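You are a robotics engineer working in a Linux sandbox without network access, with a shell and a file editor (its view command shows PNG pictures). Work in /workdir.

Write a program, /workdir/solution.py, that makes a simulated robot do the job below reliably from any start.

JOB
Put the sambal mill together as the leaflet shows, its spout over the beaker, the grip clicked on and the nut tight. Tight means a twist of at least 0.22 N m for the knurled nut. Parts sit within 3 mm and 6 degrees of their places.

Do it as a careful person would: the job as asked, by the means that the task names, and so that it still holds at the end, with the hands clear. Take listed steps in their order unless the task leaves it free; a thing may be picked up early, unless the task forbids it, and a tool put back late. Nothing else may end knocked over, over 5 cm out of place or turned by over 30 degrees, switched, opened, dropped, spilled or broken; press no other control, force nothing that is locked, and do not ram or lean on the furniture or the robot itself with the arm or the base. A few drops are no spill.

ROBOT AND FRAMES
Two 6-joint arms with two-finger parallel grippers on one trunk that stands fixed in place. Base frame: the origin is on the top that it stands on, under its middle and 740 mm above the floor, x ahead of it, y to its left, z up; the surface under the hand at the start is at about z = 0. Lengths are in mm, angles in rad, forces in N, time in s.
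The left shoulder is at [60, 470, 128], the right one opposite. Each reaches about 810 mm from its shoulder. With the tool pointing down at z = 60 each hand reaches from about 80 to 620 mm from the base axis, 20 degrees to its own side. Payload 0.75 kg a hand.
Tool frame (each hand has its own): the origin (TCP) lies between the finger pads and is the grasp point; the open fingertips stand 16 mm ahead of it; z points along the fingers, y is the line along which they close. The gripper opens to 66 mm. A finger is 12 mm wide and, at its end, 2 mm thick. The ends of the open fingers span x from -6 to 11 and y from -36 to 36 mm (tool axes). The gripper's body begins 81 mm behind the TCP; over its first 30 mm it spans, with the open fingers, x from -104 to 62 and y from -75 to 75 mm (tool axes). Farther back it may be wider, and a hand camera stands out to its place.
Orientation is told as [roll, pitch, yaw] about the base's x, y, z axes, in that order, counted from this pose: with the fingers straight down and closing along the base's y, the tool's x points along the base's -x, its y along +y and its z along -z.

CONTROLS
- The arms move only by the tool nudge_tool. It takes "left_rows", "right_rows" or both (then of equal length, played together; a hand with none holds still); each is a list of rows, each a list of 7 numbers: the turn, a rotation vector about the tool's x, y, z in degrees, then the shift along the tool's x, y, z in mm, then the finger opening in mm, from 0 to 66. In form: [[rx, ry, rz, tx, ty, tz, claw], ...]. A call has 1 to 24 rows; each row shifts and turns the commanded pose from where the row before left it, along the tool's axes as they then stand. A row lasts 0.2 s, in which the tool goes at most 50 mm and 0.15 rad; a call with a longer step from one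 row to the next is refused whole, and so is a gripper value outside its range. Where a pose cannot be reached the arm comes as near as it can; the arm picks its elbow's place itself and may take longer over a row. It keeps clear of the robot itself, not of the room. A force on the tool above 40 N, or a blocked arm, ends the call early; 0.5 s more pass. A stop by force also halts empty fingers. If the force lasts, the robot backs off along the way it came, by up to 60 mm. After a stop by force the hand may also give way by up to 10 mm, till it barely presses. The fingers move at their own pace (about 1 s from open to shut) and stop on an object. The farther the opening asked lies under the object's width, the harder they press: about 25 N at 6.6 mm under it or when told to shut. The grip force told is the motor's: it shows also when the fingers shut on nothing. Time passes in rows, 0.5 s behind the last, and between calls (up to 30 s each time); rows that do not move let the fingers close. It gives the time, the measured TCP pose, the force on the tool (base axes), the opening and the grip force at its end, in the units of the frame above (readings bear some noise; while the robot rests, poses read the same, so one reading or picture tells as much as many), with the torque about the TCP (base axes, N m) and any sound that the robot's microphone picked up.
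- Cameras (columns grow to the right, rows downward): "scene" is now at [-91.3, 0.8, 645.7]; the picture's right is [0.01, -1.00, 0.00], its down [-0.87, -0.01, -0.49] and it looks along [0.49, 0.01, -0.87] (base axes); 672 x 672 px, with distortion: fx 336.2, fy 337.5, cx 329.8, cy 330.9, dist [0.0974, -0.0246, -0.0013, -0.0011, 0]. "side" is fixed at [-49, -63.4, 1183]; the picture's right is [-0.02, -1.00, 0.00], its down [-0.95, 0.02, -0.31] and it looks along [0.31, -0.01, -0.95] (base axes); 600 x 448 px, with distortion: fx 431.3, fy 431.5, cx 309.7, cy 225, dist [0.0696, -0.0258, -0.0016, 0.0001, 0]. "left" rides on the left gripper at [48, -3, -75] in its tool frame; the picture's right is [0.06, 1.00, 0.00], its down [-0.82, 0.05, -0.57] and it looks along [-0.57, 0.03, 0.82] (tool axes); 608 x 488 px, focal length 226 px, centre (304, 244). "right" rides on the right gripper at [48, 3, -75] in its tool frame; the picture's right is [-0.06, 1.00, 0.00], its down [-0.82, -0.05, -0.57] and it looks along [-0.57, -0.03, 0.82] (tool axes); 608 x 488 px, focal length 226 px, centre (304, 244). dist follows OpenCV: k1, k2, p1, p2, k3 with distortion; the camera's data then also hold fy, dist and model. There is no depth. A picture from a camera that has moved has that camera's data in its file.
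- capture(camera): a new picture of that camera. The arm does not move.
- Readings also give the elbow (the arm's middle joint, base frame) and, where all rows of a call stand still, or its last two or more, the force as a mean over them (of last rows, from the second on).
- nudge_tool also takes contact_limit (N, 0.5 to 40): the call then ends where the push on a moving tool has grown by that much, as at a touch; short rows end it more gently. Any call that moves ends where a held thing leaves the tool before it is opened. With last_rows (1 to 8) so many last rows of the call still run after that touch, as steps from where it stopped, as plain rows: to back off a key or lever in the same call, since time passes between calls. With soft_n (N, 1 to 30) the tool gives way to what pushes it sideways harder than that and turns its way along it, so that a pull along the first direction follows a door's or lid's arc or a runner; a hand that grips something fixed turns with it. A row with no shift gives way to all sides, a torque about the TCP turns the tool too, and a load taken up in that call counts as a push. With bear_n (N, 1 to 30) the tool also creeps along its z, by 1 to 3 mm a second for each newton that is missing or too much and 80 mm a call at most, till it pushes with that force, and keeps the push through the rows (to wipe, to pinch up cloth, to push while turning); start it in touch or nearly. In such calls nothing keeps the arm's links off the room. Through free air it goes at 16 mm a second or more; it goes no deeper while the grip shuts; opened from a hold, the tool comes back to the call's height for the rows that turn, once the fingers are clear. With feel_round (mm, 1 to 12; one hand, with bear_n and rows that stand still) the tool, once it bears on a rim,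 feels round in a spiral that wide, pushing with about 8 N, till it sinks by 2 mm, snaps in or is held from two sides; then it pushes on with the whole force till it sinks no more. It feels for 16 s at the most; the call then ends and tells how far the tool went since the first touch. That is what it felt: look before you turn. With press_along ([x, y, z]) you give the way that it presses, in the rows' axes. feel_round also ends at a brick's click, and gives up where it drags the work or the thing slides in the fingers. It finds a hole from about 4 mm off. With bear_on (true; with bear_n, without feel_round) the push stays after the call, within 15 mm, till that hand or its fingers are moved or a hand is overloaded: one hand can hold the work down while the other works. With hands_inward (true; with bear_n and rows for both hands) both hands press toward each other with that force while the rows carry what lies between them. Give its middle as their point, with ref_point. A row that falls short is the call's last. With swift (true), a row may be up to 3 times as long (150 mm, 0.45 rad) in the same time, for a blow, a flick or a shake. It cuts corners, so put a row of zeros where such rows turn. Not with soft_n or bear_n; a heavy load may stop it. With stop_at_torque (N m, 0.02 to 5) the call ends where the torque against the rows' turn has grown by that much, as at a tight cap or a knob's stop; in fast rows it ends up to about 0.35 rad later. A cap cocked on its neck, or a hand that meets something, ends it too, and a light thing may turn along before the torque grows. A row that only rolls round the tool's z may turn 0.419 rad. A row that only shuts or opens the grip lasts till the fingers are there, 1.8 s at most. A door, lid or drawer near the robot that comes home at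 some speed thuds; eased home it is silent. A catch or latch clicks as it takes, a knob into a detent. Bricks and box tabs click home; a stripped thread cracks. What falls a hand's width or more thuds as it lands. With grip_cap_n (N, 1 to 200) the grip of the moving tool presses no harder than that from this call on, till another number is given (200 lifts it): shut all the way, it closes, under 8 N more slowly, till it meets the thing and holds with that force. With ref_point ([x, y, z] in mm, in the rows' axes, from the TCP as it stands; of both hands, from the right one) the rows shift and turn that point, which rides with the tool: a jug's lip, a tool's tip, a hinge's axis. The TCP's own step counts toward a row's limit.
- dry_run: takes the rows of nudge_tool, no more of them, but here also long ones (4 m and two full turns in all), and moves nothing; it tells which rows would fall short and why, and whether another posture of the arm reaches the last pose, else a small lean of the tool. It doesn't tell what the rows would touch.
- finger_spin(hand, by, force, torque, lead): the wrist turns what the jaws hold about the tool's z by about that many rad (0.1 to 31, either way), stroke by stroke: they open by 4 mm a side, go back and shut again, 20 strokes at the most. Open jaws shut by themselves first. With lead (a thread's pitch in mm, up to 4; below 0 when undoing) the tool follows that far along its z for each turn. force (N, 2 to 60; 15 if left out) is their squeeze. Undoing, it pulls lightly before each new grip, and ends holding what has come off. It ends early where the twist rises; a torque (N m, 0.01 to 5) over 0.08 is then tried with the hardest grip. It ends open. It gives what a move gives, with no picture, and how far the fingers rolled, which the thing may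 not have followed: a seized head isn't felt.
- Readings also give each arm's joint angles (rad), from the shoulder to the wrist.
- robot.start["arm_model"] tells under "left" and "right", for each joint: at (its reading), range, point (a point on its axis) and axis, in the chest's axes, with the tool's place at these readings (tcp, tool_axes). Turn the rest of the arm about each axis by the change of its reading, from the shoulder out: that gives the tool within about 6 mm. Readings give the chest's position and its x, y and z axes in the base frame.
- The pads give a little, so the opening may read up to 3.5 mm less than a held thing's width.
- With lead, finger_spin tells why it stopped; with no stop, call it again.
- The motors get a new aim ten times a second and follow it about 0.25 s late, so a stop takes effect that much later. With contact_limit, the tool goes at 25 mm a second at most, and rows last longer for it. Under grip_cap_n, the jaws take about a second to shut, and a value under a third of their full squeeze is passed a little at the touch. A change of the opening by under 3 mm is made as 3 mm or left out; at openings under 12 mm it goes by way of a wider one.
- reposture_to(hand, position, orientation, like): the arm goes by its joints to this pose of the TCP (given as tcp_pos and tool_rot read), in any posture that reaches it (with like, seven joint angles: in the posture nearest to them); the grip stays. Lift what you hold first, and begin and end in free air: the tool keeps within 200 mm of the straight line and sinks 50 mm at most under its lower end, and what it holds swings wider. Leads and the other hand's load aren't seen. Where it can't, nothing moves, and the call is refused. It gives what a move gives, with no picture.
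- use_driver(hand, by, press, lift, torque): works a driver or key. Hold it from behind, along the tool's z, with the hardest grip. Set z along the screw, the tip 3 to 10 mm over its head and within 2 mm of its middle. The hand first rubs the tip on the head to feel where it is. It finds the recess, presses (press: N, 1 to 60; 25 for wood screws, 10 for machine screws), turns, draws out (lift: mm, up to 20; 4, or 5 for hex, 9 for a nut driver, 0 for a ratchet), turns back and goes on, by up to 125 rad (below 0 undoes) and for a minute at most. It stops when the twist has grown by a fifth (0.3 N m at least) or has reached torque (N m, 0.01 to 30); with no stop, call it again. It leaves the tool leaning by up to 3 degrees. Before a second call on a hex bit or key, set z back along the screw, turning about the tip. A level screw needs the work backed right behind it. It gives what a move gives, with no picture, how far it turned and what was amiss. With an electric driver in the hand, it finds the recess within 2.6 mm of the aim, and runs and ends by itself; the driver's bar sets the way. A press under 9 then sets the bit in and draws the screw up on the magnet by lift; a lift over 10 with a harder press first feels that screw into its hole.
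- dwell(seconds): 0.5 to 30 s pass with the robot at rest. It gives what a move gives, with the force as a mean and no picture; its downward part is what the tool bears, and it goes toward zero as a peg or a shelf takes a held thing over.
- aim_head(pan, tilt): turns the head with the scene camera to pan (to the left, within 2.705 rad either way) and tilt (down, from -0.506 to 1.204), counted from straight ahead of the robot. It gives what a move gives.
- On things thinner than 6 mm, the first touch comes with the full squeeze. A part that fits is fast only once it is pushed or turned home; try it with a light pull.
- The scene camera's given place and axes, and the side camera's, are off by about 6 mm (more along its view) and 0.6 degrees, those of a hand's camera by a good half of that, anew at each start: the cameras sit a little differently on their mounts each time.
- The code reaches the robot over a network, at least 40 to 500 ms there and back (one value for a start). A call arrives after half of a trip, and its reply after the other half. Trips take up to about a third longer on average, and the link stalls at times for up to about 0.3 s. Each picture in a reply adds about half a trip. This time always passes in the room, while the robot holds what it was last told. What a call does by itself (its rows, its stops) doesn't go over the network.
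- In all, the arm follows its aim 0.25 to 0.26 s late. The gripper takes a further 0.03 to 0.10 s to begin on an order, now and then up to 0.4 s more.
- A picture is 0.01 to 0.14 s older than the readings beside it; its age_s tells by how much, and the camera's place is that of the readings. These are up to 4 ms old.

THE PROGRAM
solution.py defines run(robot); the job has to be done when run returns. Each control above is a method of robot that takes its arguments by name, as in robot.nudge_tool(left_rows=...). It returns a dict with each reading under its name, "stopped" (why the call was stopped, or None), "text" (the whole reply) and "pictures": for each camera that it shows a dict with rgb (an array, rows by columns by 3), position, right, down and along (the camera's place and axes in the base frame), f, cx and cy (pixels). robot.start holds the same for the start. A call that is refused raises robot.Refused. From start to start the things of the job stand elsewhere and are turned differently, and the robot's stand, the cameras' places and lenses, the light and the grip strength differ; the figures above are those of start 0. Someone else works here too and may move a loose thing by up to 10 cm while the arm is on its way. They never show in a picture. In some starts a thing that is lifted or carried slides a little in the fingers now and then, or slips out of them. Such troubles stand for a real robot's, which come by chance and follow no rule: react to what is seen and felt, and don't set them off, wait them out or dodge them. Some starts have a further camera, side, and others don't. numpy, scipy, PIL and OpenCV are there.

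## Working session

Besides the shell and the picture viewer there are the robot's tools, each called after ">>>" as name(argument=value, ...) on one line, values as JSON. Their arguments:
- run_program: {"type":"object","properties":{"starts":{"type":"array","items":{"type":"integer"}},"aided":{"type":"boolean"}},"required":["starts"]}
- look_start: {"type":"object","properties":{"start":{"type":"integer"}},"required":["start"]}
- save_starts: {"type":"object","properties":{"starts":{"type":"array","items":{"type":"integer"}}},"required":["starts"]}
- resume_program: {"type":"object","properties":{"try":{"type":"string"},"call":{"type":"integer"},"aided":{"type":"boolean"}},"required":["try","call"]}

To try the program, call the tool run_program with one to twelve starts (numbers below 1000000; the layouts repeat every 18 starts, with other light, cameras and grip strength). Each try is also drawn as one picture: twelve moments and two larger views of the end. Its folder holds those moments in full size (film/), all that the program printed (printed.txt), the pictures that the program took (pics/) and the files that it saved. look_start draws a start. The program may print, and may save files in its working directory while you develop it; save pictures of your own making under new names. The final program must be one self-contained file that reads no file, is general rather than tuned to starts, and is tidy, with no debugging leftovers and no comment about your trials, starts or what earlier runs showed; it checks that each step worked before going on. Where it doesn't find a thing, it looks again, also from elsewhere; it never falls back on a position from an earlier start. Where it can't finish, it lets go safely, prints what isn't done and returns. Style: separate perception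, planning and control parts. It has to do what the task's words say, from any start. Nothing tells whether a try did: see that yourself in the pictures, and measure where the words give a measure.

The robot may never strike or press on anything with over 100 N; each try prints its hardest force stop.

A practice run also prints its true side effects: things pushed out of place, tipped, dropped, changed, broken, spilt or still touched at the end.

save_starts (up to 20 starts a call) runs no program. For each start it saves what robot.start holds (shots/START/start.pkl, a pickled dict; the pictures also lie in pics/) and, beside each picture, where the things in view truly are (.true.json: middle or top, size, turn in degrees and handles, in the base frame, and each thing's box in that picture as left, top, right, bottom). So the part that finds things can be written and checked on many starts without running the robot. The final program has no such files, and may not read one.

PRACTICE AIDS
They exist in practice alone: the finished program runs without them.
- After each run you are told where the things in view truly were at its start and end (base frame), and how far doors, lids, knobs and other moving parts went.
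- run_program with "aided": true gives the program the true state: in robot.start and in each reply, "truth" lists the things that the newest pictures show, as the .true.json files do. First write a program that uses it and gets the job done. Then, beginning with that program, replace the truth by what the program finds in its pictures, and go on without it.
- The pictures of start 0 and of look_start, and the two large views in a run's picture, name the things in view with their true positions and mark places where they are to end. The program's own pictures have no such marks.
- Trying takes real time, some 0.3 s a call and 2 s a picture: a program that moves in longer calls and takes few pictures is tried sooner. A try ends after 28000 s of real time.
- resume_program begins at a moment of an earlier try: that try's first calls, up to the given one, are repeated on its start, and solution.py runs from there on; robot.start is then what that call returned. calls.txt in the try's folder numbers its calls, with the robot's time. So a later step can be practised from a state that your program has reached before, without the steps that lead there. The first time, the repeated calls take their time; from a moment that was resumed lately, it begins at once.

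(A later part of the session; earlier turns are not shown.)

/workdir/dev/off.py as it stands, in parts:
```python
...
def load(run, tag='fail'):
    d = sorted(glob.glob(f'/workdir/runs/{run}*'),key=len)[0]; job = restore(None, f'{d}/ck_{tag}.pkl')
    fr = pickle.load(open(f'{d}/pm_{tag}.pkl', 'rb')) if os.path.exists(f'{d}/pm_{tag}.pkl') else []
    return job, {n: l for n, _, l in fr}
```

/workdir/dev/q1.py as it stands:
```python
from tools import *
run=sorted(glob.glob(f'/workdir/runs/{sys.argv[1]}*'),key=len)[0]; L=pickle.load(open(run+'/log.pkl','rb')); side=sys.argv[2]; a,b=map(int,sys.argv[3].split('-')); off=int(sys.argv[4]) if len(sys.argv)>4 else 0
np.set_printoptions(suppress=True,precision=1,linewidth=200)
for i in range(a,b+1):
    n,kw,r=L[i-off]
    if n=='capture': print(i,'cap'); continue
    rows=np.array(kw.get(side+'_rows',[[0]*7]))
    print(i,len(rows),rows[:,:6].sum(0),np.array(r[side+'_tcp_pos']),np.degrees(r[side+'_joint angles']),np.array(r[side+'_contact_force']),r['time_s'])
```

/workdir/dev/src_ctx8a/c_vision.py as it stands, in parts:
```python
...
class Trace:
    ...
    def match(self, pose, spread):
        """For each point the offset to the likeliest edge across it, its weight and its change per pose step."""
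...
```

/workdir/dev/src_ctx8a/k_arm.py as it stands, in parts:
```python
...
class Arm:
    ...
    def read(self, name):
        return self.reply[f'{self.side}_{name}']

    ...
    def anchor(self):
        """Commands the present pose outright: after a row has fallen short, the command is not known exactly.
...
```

```bash
cd /workdir/dev; cat sh.py | head -30; python sh.py 042_start4 72-95 size=400 cols=3; python q1.py 042_start4 left 72-104 | cut -c1-200; python - <<'E'
import pickle
L=pickle.load(open('/workdir/runs/042_start4/log.pkl','rb'))
for i in list(range(72,84))+[95,104,192,209,224]:
    n,kw,r=L[i]
    print(i,[(x['centre'],x['tilt']) for x in (r.get('truth') or []) if 'beaker' in x['name']],[l for l in r['text'].split('\n') if 'short' in l])
E
```

```text
from tools import *
def draw(f,size=330,pad=25,full=False,bare=False,tip=0):
    d=pickle.load(open(f,'rb')); pic=d['pic']; v=loadv(pic); v.pose=d['cam']; v.blocked=np.unpackbits(d['blocked']).reshape(v.blocked.shape)>0
    it=[(SHAPES[d['name']],d['pose'])] if d['name']!='mill' else [(SHAPES[n],d['pose']@p) for n,p in d['fitted'].items()]; box=(60,0,548,488) if full else None
    if tip and d['name']=='mill': c=v.project(carry(d['pose'],UP*SPINDLE_TOP)).astype(int); box=(*(c-tip),*(c+tip))
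    if bare:
        p=v.project(carry(d['pose'],it[0][0].cloud)); box=box or (*np.maximum(p.min(0)-pad,0).astype(int),*np.minimum(p.max(0)+pad,v.size).astype(int)); it=[]
    return overlay(v,it,others=[(SHAPES[n],p) for n,p in d['others']],size=size,pad=pad,box=box,text=os.path.basename(f)[:-4])
if __name__=='__main__':
    run=sorted(glob.glob(f'/workdir/runs/{sys.argv[1]}*'),key=len)[0]; a=sys.argv[2:]; o={k:eval(v) for k,v in (x.split('=') for x in a if '=' in x)}; a=[x for x in a if '=' not in x]; cols=o.pop('cols',4)
    fs=sorted(glob.glob(run+'/fits/*.pkl')); sel=[]
    for x in a:
        if '-' in x: lo,hi=map(int,x.split('-')); sel+=[f for f in fs if lo<=int(os.path.basename(f)[:4])<=hi]
        else: n,_,k=x.partition('_'); sel+=[f for f in fs if os.path.basename(f).startswith(f'{int(n):04d}_{k}')]
    if 'only' in o: k=o.pop('only'); sel=[f for f in sel if k in f]
    tile([draw(f,**o) for f in sel],'/workdir/v/a.png',cols)
72 cap
73 3 [ 0.6 -1.   0.6 -1.1 -1.2  3. ] [50.5 38.9 91.6] [ 98.4   1.4   0.  131.8 -93.3  15.7 -78.6] [0.9 2.1 0.4] 190.8
74 2 [ 0.   0.   0.  -0.2 -0.3 -0.2] [50.7 38.8 91.4] [ 98.3   1.4   0.  131.8 -93.2  15.4 -78.8] [0.1 3.4 2.1] 191.9
75 4 [ 0.   0.   0.  -7.3  0.8  4.4] [51.1 36.8 89.5] [  98.3    2.1    0.   132.1 -100.5   15.8  -71.5] [1.1 0.6 5.9] 193.5
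76 4 [ 0.   0.   0.  -9.1  1.1  2.1] [55.8 38.6 84.2] [  97.9    2.7    0.   133.1 -106.5   16.7  -64.9] [ 3.4 -3.9  4.5] 195.0
77 4 [ 0.   0.   0.  -8.7  4.6  2. ] [58.9 39.9 79.9] [  97.9    3.4    0.   133.9 -111.5   18.3  -58.7] [ 5.3 -4.   7.9] 196.6
78 4 [ 0.   0.   0.  -8.6  7.2  1.7] [60.4 40.  75.7] [  98.4    4.3    0.   134.4 -114.3   20.3  -54.5] [ 9.  -2.1 12. ] 198.2
79 24 [ 0.  0.  0.  0. -0. -0.] [62.3 47.8 64.7] [  98.3    4.8    0.   135.5 -114.    20.4  -54.6] [9.4 4.4 6.3] 203.8
80 3 [ 0.   0.   0.  -3.3  0.4  2.5] [62.4 47.3 64.4] [  98.3    5.     0.   135.6 -115.2   20.5  -53.6] [ 9.4  6.2 11.2] 205.2
81 24 [ 0.  0.  0. -0.  0.  0.] [60.  53.4 64.8] [  98.8    4.2    0.   136.9 -117.    21.   -51.2] [8.9 5.3 8.1] 210.8
82 3 [ 0.   0.   0.  -3.3  0.4  2.5] [60.3 51.6 63.6] [  98.7    4.6    0.   137.  -119.4   21.4  -49.3] [ 8.   7.3 14.1] 212.2
83 24 [ 0.  0.  0. -0.  0. -0.] [58.3 58.1 62.1] [  99.2    4.     0.   138.3 -120.3   21.9  -47.6] [7.9 6.2 8.7] 217.8
84 7 [  0.    0.    0.   46.1  -6.5 -34.5] [45.5 62.6 99.7] [100.4  -3.4   0.  135.  -82.2  17.4 -88.6] [ 0.3  0.9 -4.6] 219.9
85 4 [  0.    0.    0.   16.8  -2.8 -12.4] [ 43.4  60.5 120.5] [ 100.5   -6.1    0.   132.8  -67.9   18.4 -103.8] [ 0.3  0.5 -4.8] 221.5
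86 5 [  0.3   0.3   0.4 -18.5  -3.7  27.4] [50.9 50.2 97.1] [ 98.9  -1.2   0.  133.8 -91.6  16.3 -80.7] [-0.2  0.8  1.6] 223.4
87 3 [-0.1 -0.3  0.  -4.3  1.6  6.5] [52.9 46.5 92. ] [ 98.6   0.2   0.  133.6 -96.3  16.5 -76. ] [2.  2.  3.3] 224.8
88 3 [-0.3 -0.2  0.1  0.6  2.8  2.4] [54.5 45.3 90.5] [ 98.5   0.7   0.  133.1 -94.9  16.8 -77. ] [3.5 4.9 3.1] 226.2
89 3 [-0.5 -0.1  0.2  1.1  3.9  2. ] [54.  41.1 90.6] [ 98.4   1.3   0.  132.3 -94.5  16.5 -77.7] [4.2 2.8 1.3] 227.6
90 cap
91 3 [ 0.2 -0.1  1.2 -2.7  1.5  3.4] [56.6 38.9 88. ] [ 98.3   2.2   0.  132.1 -96.9  17.3 -76.1] [4.1 0.9 2.4] 229.7
92 3 [-0.5 -0.2  0.3 -1.1  3.6 -0.3] [56.5 38.6 89.9] [ 98.2   1.9   0.  132.  -96.4  17.  -76.9] [6.7 4.3 8.1] 231.1
93 3 [-0.3 -0.3  0.2 -2.2  3.6  0.4] [58.3 38.6 89.3] [ 98.1   2.    0.  131.9 -95.2  17.3 -77.7] [9.6 6.3 6. ] 232.5
94 2 [ 0.   0.   0.  -0.   7.3 -1.4] [58.6 39.3 90.1] [ 98.6   2.    0.  131.8 -93.5  18.4 -78.3] [11.9  4.8  7.2] 233.6
95 4 [ 0.   0.   0.  -6.6  6.1  4.3] [57.2 38.9 90.1] [ 98.9   2.1   0.  131.8 -94.2  18.7 -77.9] [11.   6.4 11.1] 234.8
96 24 [ 0.  0.  0. -0.  0.  0.] [47.4 41.5 90.2] [100.    1.6   0.  132.6 -96.5  18.3 -74.7] [8.5 0.5 8. ] 240.3
97 3 [ 0.   0.   0.  -3.4  0.7  2.5] [47.9 40.8 88.8] [100.    2.    0.  132.7 -98.9  18.6 -72.6] [ 8.   3.9 11.3] 241.7
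98 24 [ 0.  0.  0.  0. -0. -0.] [48.  45.1 86.8] [100.2   1.6   0.  133.4 -98.5  18.6 -72.2] [8.  3.9 6.1] 247.3
99 3 [ 0.   0.   0.  -3.4  0.7  2.5] [47.7 43.3 85.5] [ 100.1    2.1    0.   133.4 -101.3   18.8  -69.8] [ 7.3  4.5 12.8] 248.6
100 24 [ 0.  0.  0. -0.  0. -0.] [48.5 45.3 83.9] [ 100.1    2.1    0.   133.9 -102.2   18.9  -68.4] [8.6 7.9 9.2] 254.2
101 5 [  0.    0.    0.   27.3  -5.9 -20.4] [37.4 51.1 95.8] [101.2  -0.8   0.  132.2 -79.1  17.5 -93.3] [ 1.6  1.4 -5.1] 256.0
102 4 [  0.    0.    0.   18.4  -4.3 -13.7] [ 34.5  50.7 116.1] [ 101.3   -3.6    0.   130.2  -63.6   18.8 -110. ] [ 0.7  1.6 -6.2] 257.6
103 1 [0 0 0 0 0 0] [ 37.2  47.8 110.9] [ 100.9   -2.3    0.   129.5  -62.6   18.9 -110.7] [10.5 22.1  6.2] 258.7
104 6 [  2.    1.9  -1.6 -11.8 -12.2  25. ] [ 43.4  37.4 100.8] [100.    0.6   0.  129.9 -80.   17.4 -92.9] [ 4.6 10.7  8.7] 260.0
72 [([50.0, 31.0, 71.0], 9)] []
73 [([50.0, 30.0, 70.0], 8)] []
74 [([50.0, 30.0, 70.0], 8)] []
75 [([51.0, 27.0, 69.0], 9)] []
76 [([56.0, 28.0, 66.0], 11)] []
77 [([58.0, 28.0, 64.0], 14)] []
78 [([61.0, 28.0, 61.0], 16)] []
79 [([68.0, 34.0, 43.0], 16)] []
80 [([67.0, 33.0, 43.0], 16)] []
81 [([65.0, 39.0, 43.0], 17)] []
82 [([65.0, 38.0, 43.0], 16)] []
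83 [([62.0, 44.0, 43.0], 15)] []
95 [([58.0, 29.0, 68.0], 11)] ["left hand out of reach, approached as far as the arm can: row 2 (row 2: the arm would meet the robot's body; short by 3.0 mm and 0.0 rad)"]
104 [([39.0, 39.0, 80.0], 4)] ["left hand out of reach, approached as far as the arm can: row 3 (row 3: the arm would meet the robot's body; short by 4.0 mm and 0.0 rad)"]
192 [([55.0, 27.0, 65.0], 10)] []
209 [([55.0, 27.0, 63.0], 8)] []
224 [([49.0, 30.0, 64.0], 9)] []
```

View /workdir/runs/042_start4/film.png

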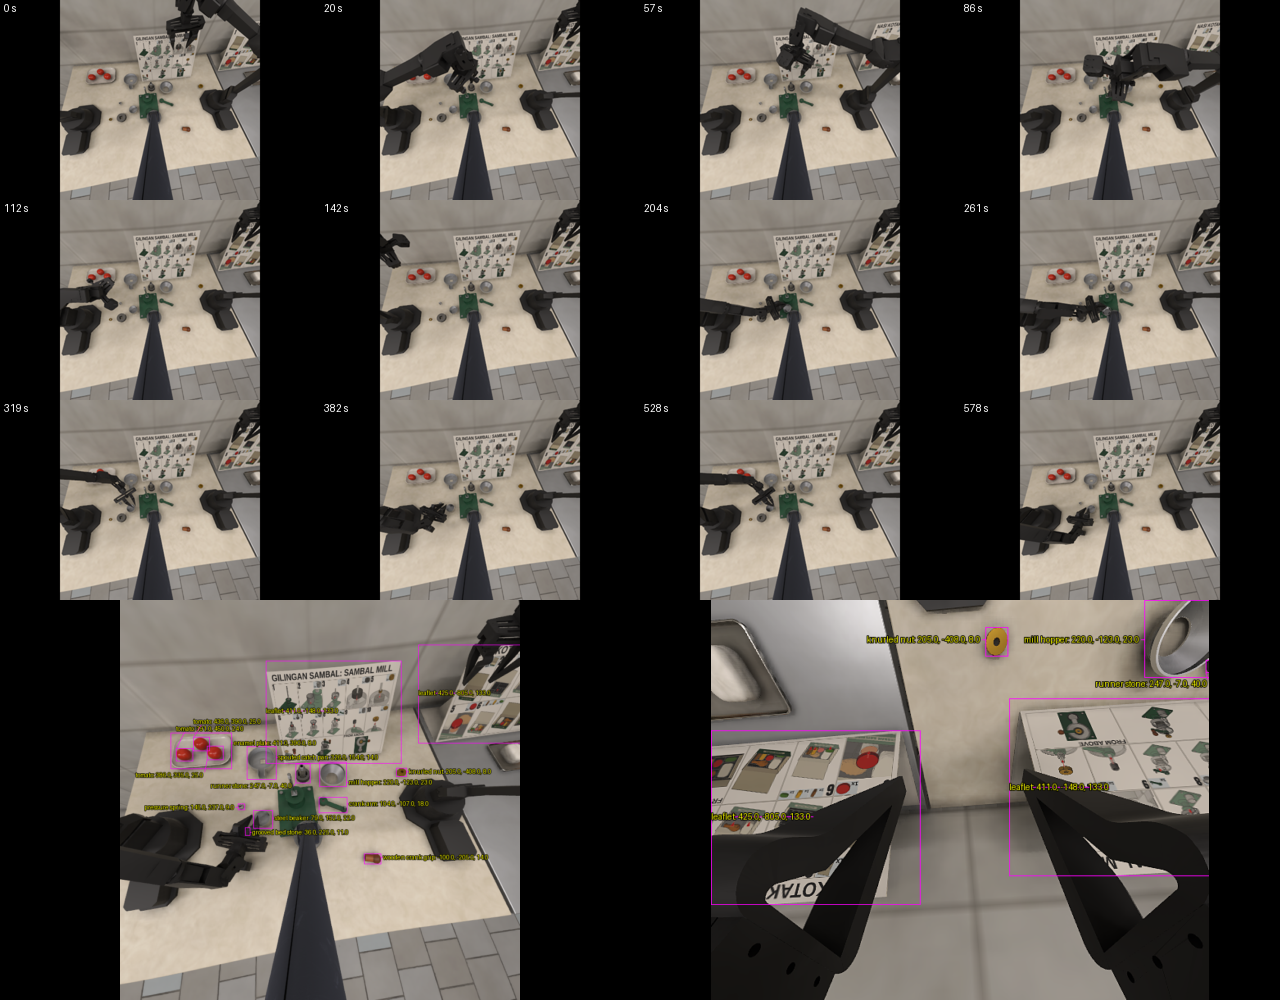

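View /workdir/v/a.png

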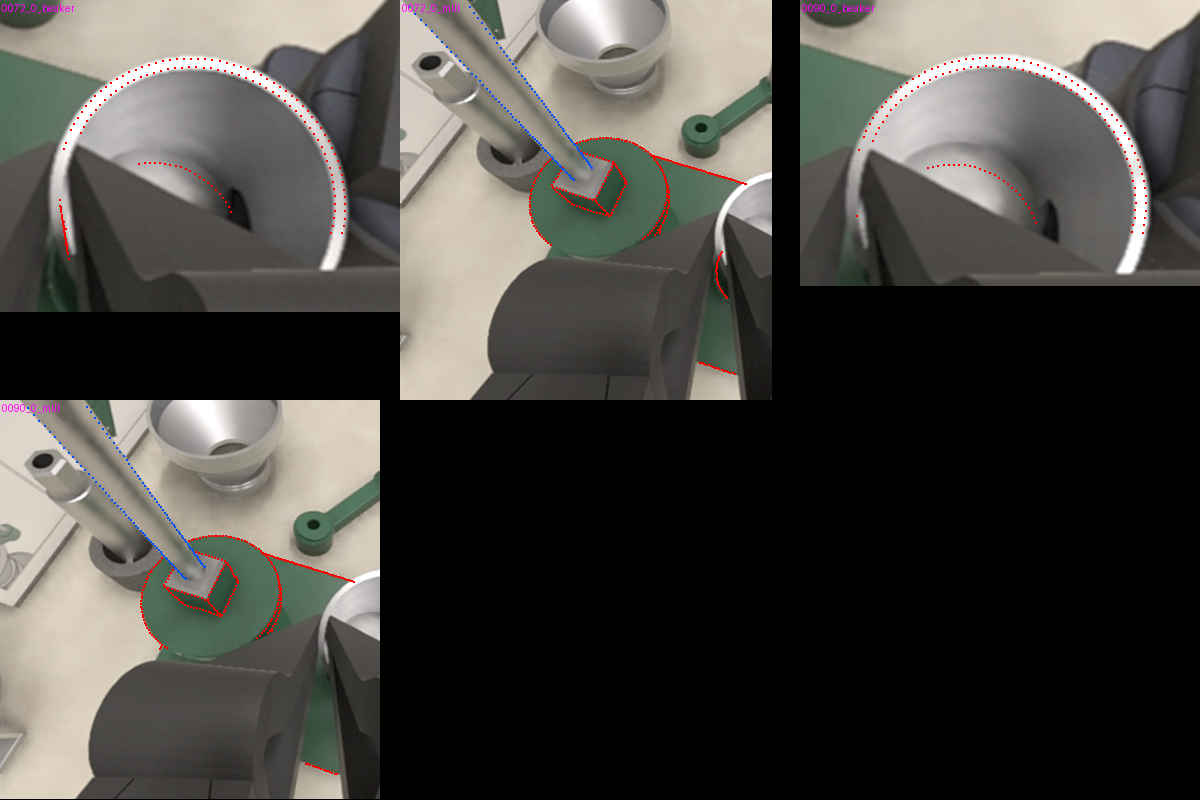

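```bash
cd /workdir/dev; sed -n '/def robot_body/,/^ROBOT_BODY/p' src/b_shapes.py; sed -n '/def beaker_shape/,/^def pan/p;/def base_shape/,/^def spindle/p' src/b_shapes.py; ls ../runs/042_start4/pics | tr '\n' ' '
```

```text
def robot_body():
    """The mast and the feet of the arms as (shape, pose)."""
    mast = Shape().lathe([(0, 0), (49, 0), (49, 46), (0, 46)]).prism(regular(4, 62), 46, 110)
    foot = Shape().lathe([(0, 0), (108, 0), (108, 20), (0, 20)]).lathe([(0, 20), (66, 20), (62, 150), (0, 150)])
    foot.prism(rectangle(-215, 0, -60, 60), 0, 80)
    return [(mast, standing(0, 0)), (Shape().prism(regular(4, 38), 0, 450), frame((-10, 0, 105), turn('y', -19))),
            (foot, standing(60, 470)), (foot, standing(60, -470))]


ROBOT_BODY = robot_body()
def base_shape():
    plate, boss = rectangle(-129.2, 54.4, -69.4, 69.4), regular(4, 20)
    shape = Shape(1.5).prism(plate, 0, PLATE_TOP).loop(plate, PLATE_TOP).loop(plate, 0)
    for bolt in rectangle(-114.7, 40, -54.9, 54.9):
        shape.ring(6.45, 16, bolt)
    shape.ring(27.4, 14.6, (RING_X, 0))
    shape.lathe([(0, 0), (33.7, 0), (33.7, PLATE_TOP), (21.1, 24), (21.1, 64), (34, 64), (34, FLANGE_TOP),
                 (0, FLANGE_TOP)])
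    shape.ring(21.1, 24).flank(21.1, 24, 21.1, 64).ring(33.8, 64).ring(33.8, FLANGE_TOP)
    shape.prism(boss, FLANGE_TOP - 1, BOSS_TOP).loop(boss, FLANGE_TOP).loop(boss, BOSS_TOP)
    return shape.posts(boss, FLANGE_TOP, BOSS_TOP)


def spindle_shape():
def beaker_shape():
    shape = Shape(1.5).lathe([(0, 0), (25, 0), (28, 45), (26, 45), (23, 2), (0, 2)])
    return shape.ring(28, 45).ring(26, 45).ring(25, 0).ring(23, 2).flank(25, 0, 28, 45)


def pan_shape():
000_left.json 000_left.png 000_right.json 000_right.png 000_scene.json 000_scene.png 000_side.json 000_side.png 004_scene.json 004_scene.png 007_left.json 007_left.png 011_left.json 011_left.png 016_left.json 016_left.png 021_left.json 021_left.png 026_right.json 026_right.png 030_right.json 030_right.png 035_right.json 035_right.png 041_right.json 041_right.png 044_scene.json 044_scene.png 048_left.json 048_left.png 052_left.json 052_left.png 070_scene.json 070_scene.png 074_left.json 074_left.png 077_left.json 077_left.png 092_left.json 092_left.png 095_left.json 095_left.png 116_left.json 116_left.png 159_scene.json 159_scene.png 161_left.json 161_left.png 164_left.json 164_left.png 179_scene.json 179_scene.png 181_left.json 181_left.png 184_left.json 184_left.png 199_scene.json 199_scene.png 202_left.json 202_left.png 206_left.json 206_left.png 219_left.json 219_left.png 223_left.json 223_left.png 240_left.json 240_left.png 259_left.json 259_left.png 290_scene.json 290_scene.png 293_left.json 293_left.png 297_left.json 297_left.png 
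```

```bash
cd /workdir/dev
cat > q7.py <<'E'
import pickle,glob,sys,re
import numpy as np
for run in sorted(glob.glob('/workdir/runs/%s*'%sys.argv[1])):
    try: L=pickle.load(open(run+'/log.pkl','rb')); txt=open(run+'/log.txt').read()
    except Exception: continue
    P=[(int(c),float(t),float(s)) for c,t,s in re.findall(r'\[(\d+)\]   piece (\S+) (\S+)',txt)]
    if len(P)<30: continue
    off=int(re.match(r'\[(\d+)',txt)[1]) if len(sys.argv)>2 else 0
    off=int(sys.argv[2]) if len(sys.argv)>2 else 0
    yaw={};tot=0;prev=None
    for i in range(P[0][0]-2,min(P[-1][0]+3,len(L)+off)):
        t=[x for x in (L[i-off][2].get('truth') or []) if 'nut' in x['name']]
        if t:
            if prev is not None: tot+=-((t[0]['yaw']-prev+180)%360-180)
            prev=t[0]['yaw']
        yaw[i]=tot
    end=tot; side='left' if 'left_rows' in L[P[0][0]-off][1] else 'right'
    print(run[14:],'total',end,'grip',L[P[-1][0]-off][2][side+'_grip_force'],'pieces',len(P))
    s='';last=None
    for c,t,st in P:
        if yaw[c]>end-75: s+=(' |' if last and c>last+1 else '')+f' {yaw[c]-end:.0f}:{t:.2f}'+(f'({st:.0f})' if st>4.4 else ''); last=c
    print('  ',s)
E
python q7.py 042
```

```text
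042_start0 total 2219.0 grip 24.6 pieces 176
    -68:0.06 -53:0.07 | -38:0.08 -24:0.22 -13:0.22 -10:0.36 -3:0.43(5) | -3:0.16 -3:0.18 -3:0.18 -3:0.20 -2:0.18 | -2:0.20 -2:0.19(8) | -2:0.20 -2:0.25 -2:0.29(5) | -2:0.21 -2:0.22 -2:0.34(5) | -2:0.20 -1:0.19(8) | -1:0.23 -1:0.23 -1:0.35(4) -1:0.48(8) | -1:0.26 -1:0.28 -1:0.48 0:0.43(8) | 0:0.24 0:0.23 0:0.42 0:0.48(8)
042_start12 total 2365.0 grip 33.1 pieces 174
    -63:0.01 | -48:0.08 -33:0.10 -20:0.26 -12:0.35 -10:0.34 -9:0.36 | -9:0.31 -9:0.21 -8:0.46 -8:0.41 | -8:0.34 -7:0.34 -7:0.42 -7:0.40 | -6:0.51 -1:0.47(6) | 0:0.35 0:0.18 0:0.34 0:0.23
042_start14 total 2205.0 grip 33.1 pieces 165
    -61:0.10 | -46:0.08 -31:0.11 -16:0.27 -7:0.40 -6:0.40 -5:0.32 | -5:0.42 -5:0.36 -4:0.38 -4:0.42 | -4:0.53 -3:0.39 -3:0.43 -2:0.40 | -2:0.47 -2:0.38 -1:0.45 -1:0.34 | -1:0.48 -1:0.34 0:0.40 0:0.36
042_start15 total 2205.0 grip 25.2 pieces 181
    -62:0.04 | -47:0.07 -32:0.15 -23:0.13 -15:0.25 -13:0.38(6) | -9:0.41 -3:0.41(5) | -3:0.24 -3:0.17 -3:0.20 -2:0.22(6) | -2:0.19 -2:0.28 -2:0.21 -2:0.24 | -2:0.22 -2:0.23 -2:0.22 -2:0.28 | -2:0.23 -2:0.27 -1:0.20 -1:0.27 | -1:0.25 -1:0.29 -1:0.22 -1:0.26 | -1:0.27 -1:0.29 -1:0.25 -1:0.28 | -1:0.27 0:0.24 0:0.24 0:0.28 | 0:0.22 0:0.41 0:0.27(8)
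042_start2 total 2215.0 grip 27.1 pieces 166
    -68:0.04 -53:0.11 -38:0.01 -23:0.16 -9:0.33 -5:0.18 -4:0.21 -4:0.17 | -4:0.20 -4:0.20 -4:0.17 -2:0.35(6) | -2:0.20 -2:0.24 -2:0.29 -1:0.36(6) | -1:0.23 -1:0.25 -1:0.30 0:0.30 | 0:0.23 0:0.32 0:0.32 0:0.30
042_start7 total 2259.0 grip 27.3 pieces 173
    -67:0.05 -52:0.02 -37:0.11 -23:0.20 -11:0.34 -7:0.35 -6:0.26 | -5:0.20 -5:0.27 -4:0.29 -4:0.32 | -4:0.22 -3:0.26 -3:0.25 -3:0.28 | -3:0.22 -2:0.21 -2:0.38(6) | -2:0.24 -2:0.34 -1:0.34 -1:0.34 | -1:0.28 -1:0.28 0:0.28(6) | 0:0.31 0:0.23 0:0.38(6)
042_start8 total 2215.0 grip 22.6 pieces 164
    -68:0.03 -53:-0.01 -39:0.04 -24:0.15 | -11:0.27 -4:0.30 -4:0.38 -4:0.33 | -3:0.34 -3:0.29 -3:0.30 -2:0.42 | -2:0.21 -2:0.32 -2:0.28 -1:0.31 | -1:0.18 -1:0.30 -1:0.24 -1:0.30 | 0:0.21 0:0.38 0:0.27 0:0.36
042_start9 total 2363.0 grip 32.4 pieces 175
    -69:0.07 -54:0.06 | -39:0.09 -24:0.17 -12:0.38 -7:0.27 -6:0.41(8) | -5:0.24 -4:0.32 -4:0.32 -4:0.22(7) | -3:0.28 -3:0.28 -3:0.33 -2:0.27(6) | -2:0.32 -2:0.32 -2:0.35 -1:0.40(6) | -1:0.30 -1:0.35 0:0.41 0:0.44(5)
```

```bash
cd /workdir/dev; cat src/c_vision.py; sed -n '/^def pan_shape/,/^def leaflet/p' src/b_shapes.py
```

```text
# ======================================================================================================
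# Perception: pictures and the fitting of shapes to their edges
# ======================================================================================================

class View:
    """One picture with its camera."""

    def __init__(self, picture):
        self.rgb = np.asarray(picture['rgb'])[..., :3]
        axes = np.array([picture['right'], picture['down'], picture['along']], float).T
        self.pose = frame(picture['position'], Rotation.from_matrix(axes).as_matrix())
        self.focal = np.array([picture['f'], picture.get('fy', picture['f'])], float)
        self.centre = np.array([picture['cx'], picture['cy']], float) - 0.5
        self.dist = np.array(picture.get('dist', np.zeros(5)), float)
        self.size = np.array(self.rgb.shape[1::-1])
        self.blocked = np.zeros(self.rgb.shape[:2], bool)
        self._slopes = {}

    @property
    def eye(self):
        return self.pose[:3, 3]

    def project(self, points):
        local = (np.asarray(points, float) - self.eye) @ self.pose[:3, :3]
        flat = local[..., :2] / np.maximum(local[..., 2:], 1.0)
        if self.dist.any():
            k1, k2, p1, p2, k3 = self.dist
            x, y = flat[..., 0], flat[..., 1]
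            rr = np.minimum(x * x + y * y, 3.0)
            gain = 1 + rr * (k1 + rr * (k2 + rr * k3))
            flat = np.stack([x * gain + 2 * p1 * x * y + p2 * (rr + 2 * x * x),
                             y * gain + 2 * p2 * x * y + p1 * (rr + 2 * y * y)], -1)
        return flat * self.focal + self.centre

    def rays(self, pixels):
        flat = (np.asarray(pixels, float).reshape(-1, 2) - self.centre) / self.focal
        if self.dist.any():
            flat = cv2.undistortPoints(flat[:, None], np.eye(3), self.dist)[:, 0]
        return unit(np.c_[flat, np.ones(len(flat))] @ self.pose[:3, :3].T)

    def on_level(self, pixels, z):
        rays = self.rays(pixels)
        return self.eye + rays * ((z - self.eye[2]) / np.minimum(rays[:, 2], -1e-3))[:, None]

    def shows(self, pixels, border=3):
        inside = ((pixels > border) & (pixels < self.size - 1 - border)).all(-1)
        at = np.clip(np.round(pixels), 0, self.size - 1).astype(np.intp)
        return inside & ~self.blocked[at[..., 1], at[..., 0]]

    def slopes(self, blur):
        """Structure tensor (xx, xy, yy) of the colour slopes in units of the grain's slope, and the grey slopes."""
        if blur not in self._slopes:
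            tone = cv2.GaussianBlur(np.sqrt(self.rgb.astype(np.float32) + 6), (0, 0), blur)
            grey = tone.mean(2, keepdims=True)
            tone = np.concatenate([grey, 1.2 * (tone - grey)], 2)
            gx, gy = (cv2.Scharr(tone, cv2.CV_32F, dx, 1 - dx, scale=1 / 32) for dx in (1, 0))
            tensor = np.dstack([(gx * gx).sum(2), (gx * gy).sum(2), (gy * gy).sum(2)])
            grain = max(float(np.median(tensor[..., 0] + tensor[..., 2])) / 2, (0.012 / blur) ** 2)
            self._slopes[blur] = tensor / grain, np.dstack([gx[..., 0], gy[..., 0]])
        return self._slopes[blur]

    def contrast(self, pixels, normals, signed, blur):
        """How sharply the picture changes across the given normals (pixels: rows by columns by 2)."""
        where = pixels.astype(np.float32)
        tensor, grey = (cv2.remap(layer, where[..., 0], where[..., 1], cv2.INTER_LINEAR) for layer in self.slopes(blur))
        nx, ny = normals[..., 0], normals[..., 1]
        across = tensor[..., 0] * nx * nx + 2 * tensor[..., 1] * nx * ny + tensor[..., 2] * ny * ny
        along = tensor[..., 0] + tensor[..., 2] - across
        return np.sqrt(np.maximum(across - 2.0 * along, 0)) * ~(signed & ((grey * normals).sum(-1) < 0))


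def edge_worth(contrast):
    """From 0 for grain to 1 for a plain edge."""
    return contrast ** 2 / (contrast ** 2 + 6.0 ** 2)


class Trace:
    """The edges of a shape that one view can see, in the shape's frame."""

    def __init__(self, view, shape, pose, others=()):
        eye = carry(inverse(pose), view.eye)
        edges = shape.edges(eye)
        world = carry(pose, edges.points)
        keep = view.shows(view.project(world)) & ((world - view.eye) @ view.pose[:3, 2] > 20)
        keep[keep] = ~shape.hides(edges.points[keep], eye)
        for other, other_pose in others:
            back = inverse(other_pose)
            keep[keep] = ~other.hides(carry(back, world[keep]), carry(back, view.eye))
        self.view, self.points, self.tangents, self.signed = view, edges.points[keep], edges.tangents[keep], edges.signed[keep]
        self.lengths = np.minimum(self.place(pose)[3] * edges.spans[keep], 4.0) * edges.weights[keep]
        self.labels = edges.labels[keep]  # DEV

    def place(self, pose):
        """World points, their pixels, the edges' normals in the picture and pixels per mm along the edges."""
        world = carry(pose, self.points)
        pixels = self.view.project(world)
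        along = (self.view.project(world + 0.1 * self.tangents @ pose[:3, :3].T) - pixels) * 10
        return world, pixels, unit(along)[:, ::-1] * (1, -1), np.linalg.norm(along, axis=1)

    def score(self, pose, blur=0.8):
        """The share of the edges' length that the picture bears out."""
        if not len(self.points):
            return 0.0
        _, pixels, normals, _ = self.place(pose)
        worth = edge_worth(self.view.contrast(pixels[None], normals[None], self.signed, blur)[0])
        return float(worth @ self.lengths / self.lengths.sum())

    def distance(self, pose, other):
        """By how many pixels, on average, the edges move from one pose to the other."""
        _, pixels, normals, _ = self.place(pose)
        return np.abs(((self.place(other)[1] - pixels) * normals).sum(1)) @ self.lengths / (self.lengths.sum() + 1e-6)

    def match(self, pose, spread):
        """For each point the offset to the likeliest edge across it, its weight and its change per pose step."""
        world, pixels, normals, _ = self.place(pose)
        offsets = np.arange(-2.5 * spread - 1, 2.5 * spread + 1.01, 0.5)
        contrast = self.view.contrast(pixels[:, None] + offsets[:, None] * normals[:, None], normals[:, None],
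                                      self.signed[:, None], 0.8 if spread < 3 else 1.4)
        before, here, after = contrast[:, :-2], contrast[:, 1:-1], contrast[:, 2:]
        peak = (here >= before) & (here > after)
        where = offsets[1:-1] + 0.25 * (after - before) / np.maximum(2 * here - before - after, 1e-6) * peak
        merit = peak * edge_worth(here) * np.exp(-0.5 * (where / spread) ** 2)
        best = np.argmax(merit * (1 + 0.15 * np.log1p(here)), 1)
        rows = np.arange(len(best))
        pull = np.stack([((self.view.project(world + 0.1 * axis) - pixels) * normals).sum(1) * 10
                         for axis in np.eye(3)], 1)
        change = np.c_[pull, np.radians(np.cross(world - pose[:3, 3], pull))]
        return where[rows, best], merit[rows, best] * self.lengths, change


class Fit:
    """A fitted pose, the share of its edges that were found, their length in pixels and the pose's covariance."""

    def __init__(self, pose, score, length, covariance):
        self.pose, self.score, self.length, self.covariance = pose, score, length, covariance

    @property
    def evidence(self):
        """Unlike the score, this does not gain by hiding edges."""
        return (self.score - 0.3) * self.length


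def fit_shape(view, shape, pose, doubt, others=(), spreads=(4, 3, 2, 2, 1.3, 1.3, 0.9, 0.9), prior=None):
    """Moves the pose till the shape's edges lie on the picture's.

    doubt holds the six standard deviations (or the covariance) of the prior pose, by default the given one.
    """
    prior = pose if prior is None else prior
    doubt = np.asarray(doubt, float)
    belief = np.diag(1 / doubt ** 2) if doubt.ndim == 1 else np.linalg.inv(doubt)
    known = belief
    for count, spread in enumerate(spreads):
        if count % 3 == 0:
            trace = Trace(view, shape, pose, others)
            if len(trace.points) < 8:
                return Fit(pose, 0.0, 0.0, np.linalg.inv(belief))
        offsets, weights, change = trace.match(pose, spread)
        weights = weights * 0.4 / max(spread, 1.0)
        known = belief + change.T @ (change * weights[:, None])
        pull = change.T @ (weights * offsets) + belief @ step_between(pose, prior)
        pose = stepped(pose, np.linalg.solve(known, pull))
    return Fit(pose, trace.score(pose), float(trace.lengths.sum()), np.linalg.inv(known))


def probe_shape(view, shape, pose, scatter, doubt, others=(), prior=None, tries=300, keep=4):
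    """Tries poses scattered (by this covariance) round the given one and fits the likeliest ones closely."""
    trace = Trace(view, shape, pose, others)
    steps = np.random.default_rng(0).multivariate_normal(np.zeros(6), scatter, tries, method='eigh')
    starts = sorted((stepped(pose, step) for step in steps), key=lambda start: -trace.score(start, 1.1))
    prior = pose if prior is None else prior
    fits = [fit_shape(view, shape, start, doubt, others, (1.5, 1.2, 0.9), prior) for start in [pose] + starts[:keep]]
    return fit_shape(view, shape, max(fits, key=lambda fit: fit.evidence).pose, doubt, others, (1.2, 0.9, 0.9), prior)


def spun(pose, yaws):
    """The pose turned about the upright through its origin by each of the yaws."""
    return [frame(pose[:3, 3], turn('z', yaw) @ pose[:3, :3]) for yaw in yaws]


def seek_shape(view, shape, starts, doubt, reach, others=(), keep=3):
    """Tries the shape within reach of each of the poses in starts and fits the likeliest tries."""
    step = 1.6 * np.linalg.norm(starts[0][:3, 3] - view.eye) / view.focal[0]
    line = np.arange(-int(reach / step), int(reach / step) + 1) * step
    shifts = np.stack(np.broadcast_arrays(line[:, None], line, 0.0), -1)
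    tries = []
    for start in starts:
        trace = Trace(view, shape, start, others)
        if len(trace.points) < 8:
            continue
        some = slice(None, None, 1 + len(trace.points) // 140)
        world, _, normals, _ = trace.place(start)
        pixels = view.project(world[some] + shifts.reshape(-1, 1, 3))
        worth = edge_worth(view.contrast(pixels, normals[some], trace.signed[some], 1.4) * 0.4) * view.shows(pixels)
        scores = (worth.mean(1).reshape(shifts.shape[:2]) - 0.1) * trace.lengths.sum() ** 0.5
        for at in zip(*np.nonzero(scores == ndimage.maximum_filter(scores, 5))):
            tries.append((scores[at], start, shifts[at]))
    tries.sort(key=lambda entry: -entry[0])
    fits = [fit_shape(view, shape, shifted(start, shift), doubt, others) for _, start, shift in tries[:keep]]
    return max(fits, key=lambda fit: fit.evidence, default=Fit(starts[0], 0.0, 0.0, np.eye(6)))


def silhouette(view, shape, pose, border=0):
    """The pixels that a thing covers, its holes included, and a border round them."""
    covered = np.zeros(view.blocked.shape, np.uint8)
    pixels = np.round(view.project(carry(pose, shape.cloud))).astype(np.int32)
    for first, last in shape.pieces:
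        cv2.fillConvexPoly(covered, cv2.convexHull(np.clip(pixels[first:last], -2000, 2000)), 1)
    return cv2.dilate(covered, np.ones((2 * border + 1,) * 2, np.uint8)) > 0
def pan_shape():
    hole = regular(4, 21.2)
    shape = Shape(1.5).lathe([(0, 0), (55, 0), (55, 28), (52, 28), (52, 4), (0, 4)]).prism(hole, -1, 4, False)
    shape.prism(rectangle(-80, -50, -13.8, 13.8), 0, 28).prism(rectangle(-81, -45, -11, 11), 4, 29, False)
    for radius, z in ((55, 28), (52, 28), (55, 0), (52, 4)):
        shape.ring(radius, z, arc=(-166, 166))
    for side in (-1, 1):
        for y, z in ((13.8, 28), (11, 28), (13.8, 0), (11, 4)):
            shape.line((-52, side * y, z), (-80, side * y, z))
        shape.line((-80, side * 13.8, 0), (-80, side * 13.8, 28))
    return shape.line((-80, -11, 4), (-80, 11, 4)).loop(hole, 4).flank(55, 0, 55, 28)


def stone_shape():
    hole = regular(4, 21.0)
    shape = Shape(1.2).lathe([(0, 0), (29, 0), (29, 22), (0, 22)]).prism(hole, -1, 23, False)
    return shape.loop(hole, 22).ring(29, 22).ring(29, 0).flank(29, 0, 29, 22)


def runner_shape():
    hexagon = regular(6, 18, 30)
    shape = tube(1.2, 19, 29, 0, 21).lathe([(5.5, 0), (12.5, 0), (12.5, 66), (5.5, 66)])
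    shape.prism(hexagon, 65, 79).loop(hexagon, 79).loop(regular(6, 15.9, 30), 80).posts(hexagon, 66, 79)
    return shape.flank(12.5, 21, 12.5, 66).ring(12.5, 66).ring(5.5, 80)


def hopper_shape():
    shape = Shape(1.5).lathe([(30, 0), (33, 0), (33, 6), (28, 11), (51, 35.4), (51, 46), (48, 46), (48, 36),
                              (23.6, 9.5), (23.6, 6), (30, 6)])
    shape.ring(51, 46).ring(48, 46).ring(51, 35.4).ring(48, 36).ring(23.6, 9.5).ring(33, 0).ring(33, 6)
    return shape.flank(51, 35.4, 51, 46).flank(28, 11, 51, 35.4).flank(33, 0, 33, 6)


def crank_shape():
    end = (CRANK_LENGTH, 0)
    shape = Shape(1.0).lathe([(5.3, 0), (17, 0), (17, 14), (15, 14), (15, 17), (5.3, 17)])
    shape.prism(rectangle(12, CRANK_LENGTH, -8, 8), 0, 10.2)
    shape.lathe([(0, 0), (11, 0), (11, 10.2), (4, 10.2), (4, PIN_TOP), (0, PIN_TOP)], end)
    shape.ring(17, 0).ring(17, 14).ring(15, 17).ring(5.3, 17).flank(17, 0, 17, 14)
    shape.ring(11, 0, end).ring(11, 10.2, end, (-135, 135)).flank(11, 0, 11, 10.2, end)
    for y, z in ((-8, 0), (8, 0), (-8, 10.2), (8, 10.2)):
        shape.line((16, y, z), (CRANK_LENGTH - 8, y, z))
    return shape.flank(4, 10.2, 4, PIN_TOP - 1, end).ring(4, PIN_TOP - 1, end).ring(4, 10.2, end)


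def spring_shape():
    shape = Shape(0.6).lathe([(6.1, 0), (9.2, 0), (9.2, 17), (6.1, 17)]).flank(9.2, 1, 9.2, 16)
    return shape.ring(9.2, 16.8).ring(8.3, 16.8, bright=1).ring(6.4, 16.8).ring(6.1, 1.3)


def nut_shape():
    return tube(0.8, 5.2, 16.8, 4, 15).lathe([(5.2, 0), (10, 0), (10, 5), (5.2, 5)])


def grip_shape():
    profile = [(11.5, 0), (11.5, 25), (14.8, 30), (14.8, 42), (10, 48)]
    shape = Shape(1.0).lathe([(0, 0)] + profile + [(0, 48)])
    for (r0, z0), (r1, z1) in zip(profile, profile[1:]):
        shape.flank(r0, z0, r1, z1)
    return shape.ring(11.5, 0).ring(14.8, 30).ring(14.8, 42).ring(10, 48)


def leaflet_shape():
```

```bash
cd /workdir/dev; sed -n '1,135p' src/a_head.py; grep -n "def \|^class " src/a_head.py | sed -n '14,60p'; sed -n '/^def seek_held/,/^class Calib/p' src/e_hand.py
```

```text
"""Assembles the sambal mill with two arms, guided by the head camera and the hand cameras.

The file has four parts: geometry (frames and the shapes of the things), perception, planning and control.
Lengths are in mm; angles are in degrees unless a name says otherwise.
"""
import re
from contextlib import suppress
from copy import copy
from functools import lru_cache, partial
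from itertools import islice, product
from typing import NamedTuple

import cv2
import numpy as np
from scipy import ndimage
from scipy.optimize import least_squares, linear_sum_assignment
from scipy.spatial import ConvexHull, cKDTree
from scipy.spatial.transform import Rotation

UP = np.array([0.0, 0.0, 1.0])


class Trouble(Exception):
    """A step did not work out."""


# ======================================================================================================
# Geometry
# ======================================================================================================

def turn(axis, degrees):
    """Rotation matrix about a named axis or a vector."""
    if isinstance(axis, str):
        axis = np.eye(3)['xyz'.index(axis)]
    return Rotation.from_rotvec(unit(axis) * np.radians(degrees)).as_matrix()


def rotvec(matrix):
    return np.degrees(Rotation.from_matrix(matrix).as_rotvec())


def from_rotvec(degrees):
    return Rotation.from_rotvec(np.radians(degrees)).as_matrix()


def unit(vector):
    vector = np.asarray(vector, float)
    return vector / (np.linalg.norm(vector, axis=-1, keepdims=True) + 1e-12)


def frame(position=(0, 0, 0), axes=np.eye(3)):
    pose = np.eye(4)
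    pose[:3, :3], pose[:3, 3] = axes, position
    return pose


def standing(x, y, z=0.0, yaw=0.0):
    return frame((x, y, z), turn('z', yaw))


def inverse(pose):
    return frame(-pose[:3, :3].T @ pose[:3, 3], pose[:3, :3].T)


def carry(pose, points):
    return np.asarray(points, float) @ pose[:3, :3].T + pose[:3, 3]


def shifted(pose, shift):
    return frame(pose[:3, 3] + shift, pose[:3, :3])


def stepped(pose, step):
    """The pose shifted by step[:3] and turned about its own origin by the rotation vector step[3:]."""
    return frame(pose[:3, 3] + step[:3], from_rotvec(step[3:]) @ pose[:3, :3])


def step_between(start, end):
    return np.concatenate([end[:3, 3] - start[:3, 3], rotvec(end[:3, :3] @ start[:3, :3].T)])


def yaw_of(pose):
    return np.degrees(np.arctan2(pose[1, 0] - pose[0, 1], pose[0, 0] + pose[1, 1]))


def angle_between(a, b):
    return np.degrees(np.arccos(np.clip(unit(a) @ unit(b), -1, 1)))


def wrap(degrees, period=360.0):
    return (degrees + period / 2) % period - period / 2


def aligning(a, b):
    """The smallest rotation that takes direction a to direction b."""
    axis = np.cross(a, b)
    return turn(axis, angle_between(a, b)) if np.linalg.norm(axis) > 1e-9 else np.eye(3)


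def regular(corners, flats, phase=0.0, centre=(0, 0)):
    """Regular polygon by its width across flats; the first flat faces the direction phase."""
    angles = np.radians(phase + (np.arange(corners) + 0.5) * 360 / corners)
    return np.c_[np.cos(angles), np.sin(angles)] * flats / 2 / np.cos(np.pi / corners) + centre


def rectangle(x0, x1, y0, y1):
    return np.array([(x0, y0), (x1, y0), (x1, y1), (x0, y1)], float)


class Outline:
    """A filled polygon with a quick test of whether points lie well inside it."""
    CELL = 0.25

    def __init__(self, corners, margin):
        corners = np.asarray(corners, float)
        self.low = corners.min(0) - 2
        size = np.ceil((corners.max(0) + 2 - self.low) / self.CELL).astype(int)
        grid = np.zeros((size[1], size[0]), np.uint8)
        cv2.fillPoly(grid, [np.round((corners - self.low) / self.CELL * 16).astype(np.int32)], 1, shift=4)
        reach = int(round(abs(margin) / self.CELL))
        self.grid = (cv2.erode if margin > 0 else cv2.dilate)(grid, np.ones((2 * reach + 1,) * 2, np.uint8)) > 0

    def holds(self, a, b):
        column = np.clip((a - self.low[0]) / self.CELL + 0.5, 0, self.grid.shape[1] - 1).astype(np.intp)
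        row = np.clip((b - self.low[1]) / self.CELL + 0.5, 0, self.grid.shape[0] - 1).astype(np.intp)
        return self.grid[row, column]


def circle(radius, step):
    angles = np.linspace(0, 2 * np.pi, int(np.ceil(2 * np.pi * radius / step)), endpoint=False)
    return radius * np.c_[np.cos(angles), np.sin(angles)]


def along_outline(corners, step):
    """Points on a closed polygon, no farther apart than step."""
86:def angle_between(a, b):
90:def wrap(degrees, period=360.0):
94:def aligning(a, b):
100:def regular(corners, flats, phase=0.0, centre=(0, 0)):
106:def rectangle(x0, x1, y0, y1):
110:class Outline:
114:    def __init__(self, corners, margin):
123:    def holds(self, a, b):
129:def circle(radius, step):
134:def along_outline(corners, step):
140:class Edges(NamedTuple):
151:def joined(edges):
155:class Shape:
159:    def __init__(self, spacing=1.5):
166:    def _edge(self, points, tangents, signed=False, label=0):
171:    def _skin(self, loops):
177:    def ring(self, radius, z, centre=(0, 0), arc=(0, 360), bright=0):
187:    def line(self, start, end):
192:    def _straight(self, start, end, label=0):
197:    def loop(self, corners, z):
202:    def posts(self, corners, z0, z1):
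207:    def flank(self, r0, z0, r1, z1, centre=(0, 0)):
213:    def lathe(self, profile, centre=(0, 0)):
223:    def prism(self, corners, z0, z1, solid=True):
238:    def holds(self, points):
244:    def hides(self, points, eye):
262:    def edges(self, eye):
275:class Group:
278:    def __init__(self, members):
281:    def hides(self, points, eye):
288:    def edges(self, eye):
def seek_held(view, name, hand, held, doubt, others):
    """Fits a part in the fingers; held is its supposed pose in the hand's frame and doubt is in the hand's axes.
    Where the picture agrees much better with a part that has visibly slid, that fit is given."""
    shape, pose = SHAPES[name], hand @ held
    lever = np.eye(6)
    lever[:3, 3:] = np.radians(np.cross(np.eye(3), pose[:3, 3] - carry(hand, (3, 0, 10)))).T
    lever = lever @ np.kron(np.eye(2), hand[:3, :3])
    near, far = (lever @ np.diag(np.square(sizes)) @ lever.T for sizes in (doubt, (4, 0.8, 4, 2, 8, 2)))
    firm = probe_shape(view, shape, pose, near, near, others, tries=100, keep=2)
    slid = probe_shape(view, shape, pose, far, far, others, tries=500, keep=5)
    moved = Trace(view, shape, firm.pose, others).distance(firm.pose, slid.pose)
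    say('  firm/slid', firm.score, slid.score, moved, step_between(firm.pose, slid.pose), level=2)
    fit = slid if slid.score > firm.score + 0.08 and moved > 1.0 else firm
    if name in ROUND:
        fit.pose = without_spin(fit.pose, pose)
    return fit
```

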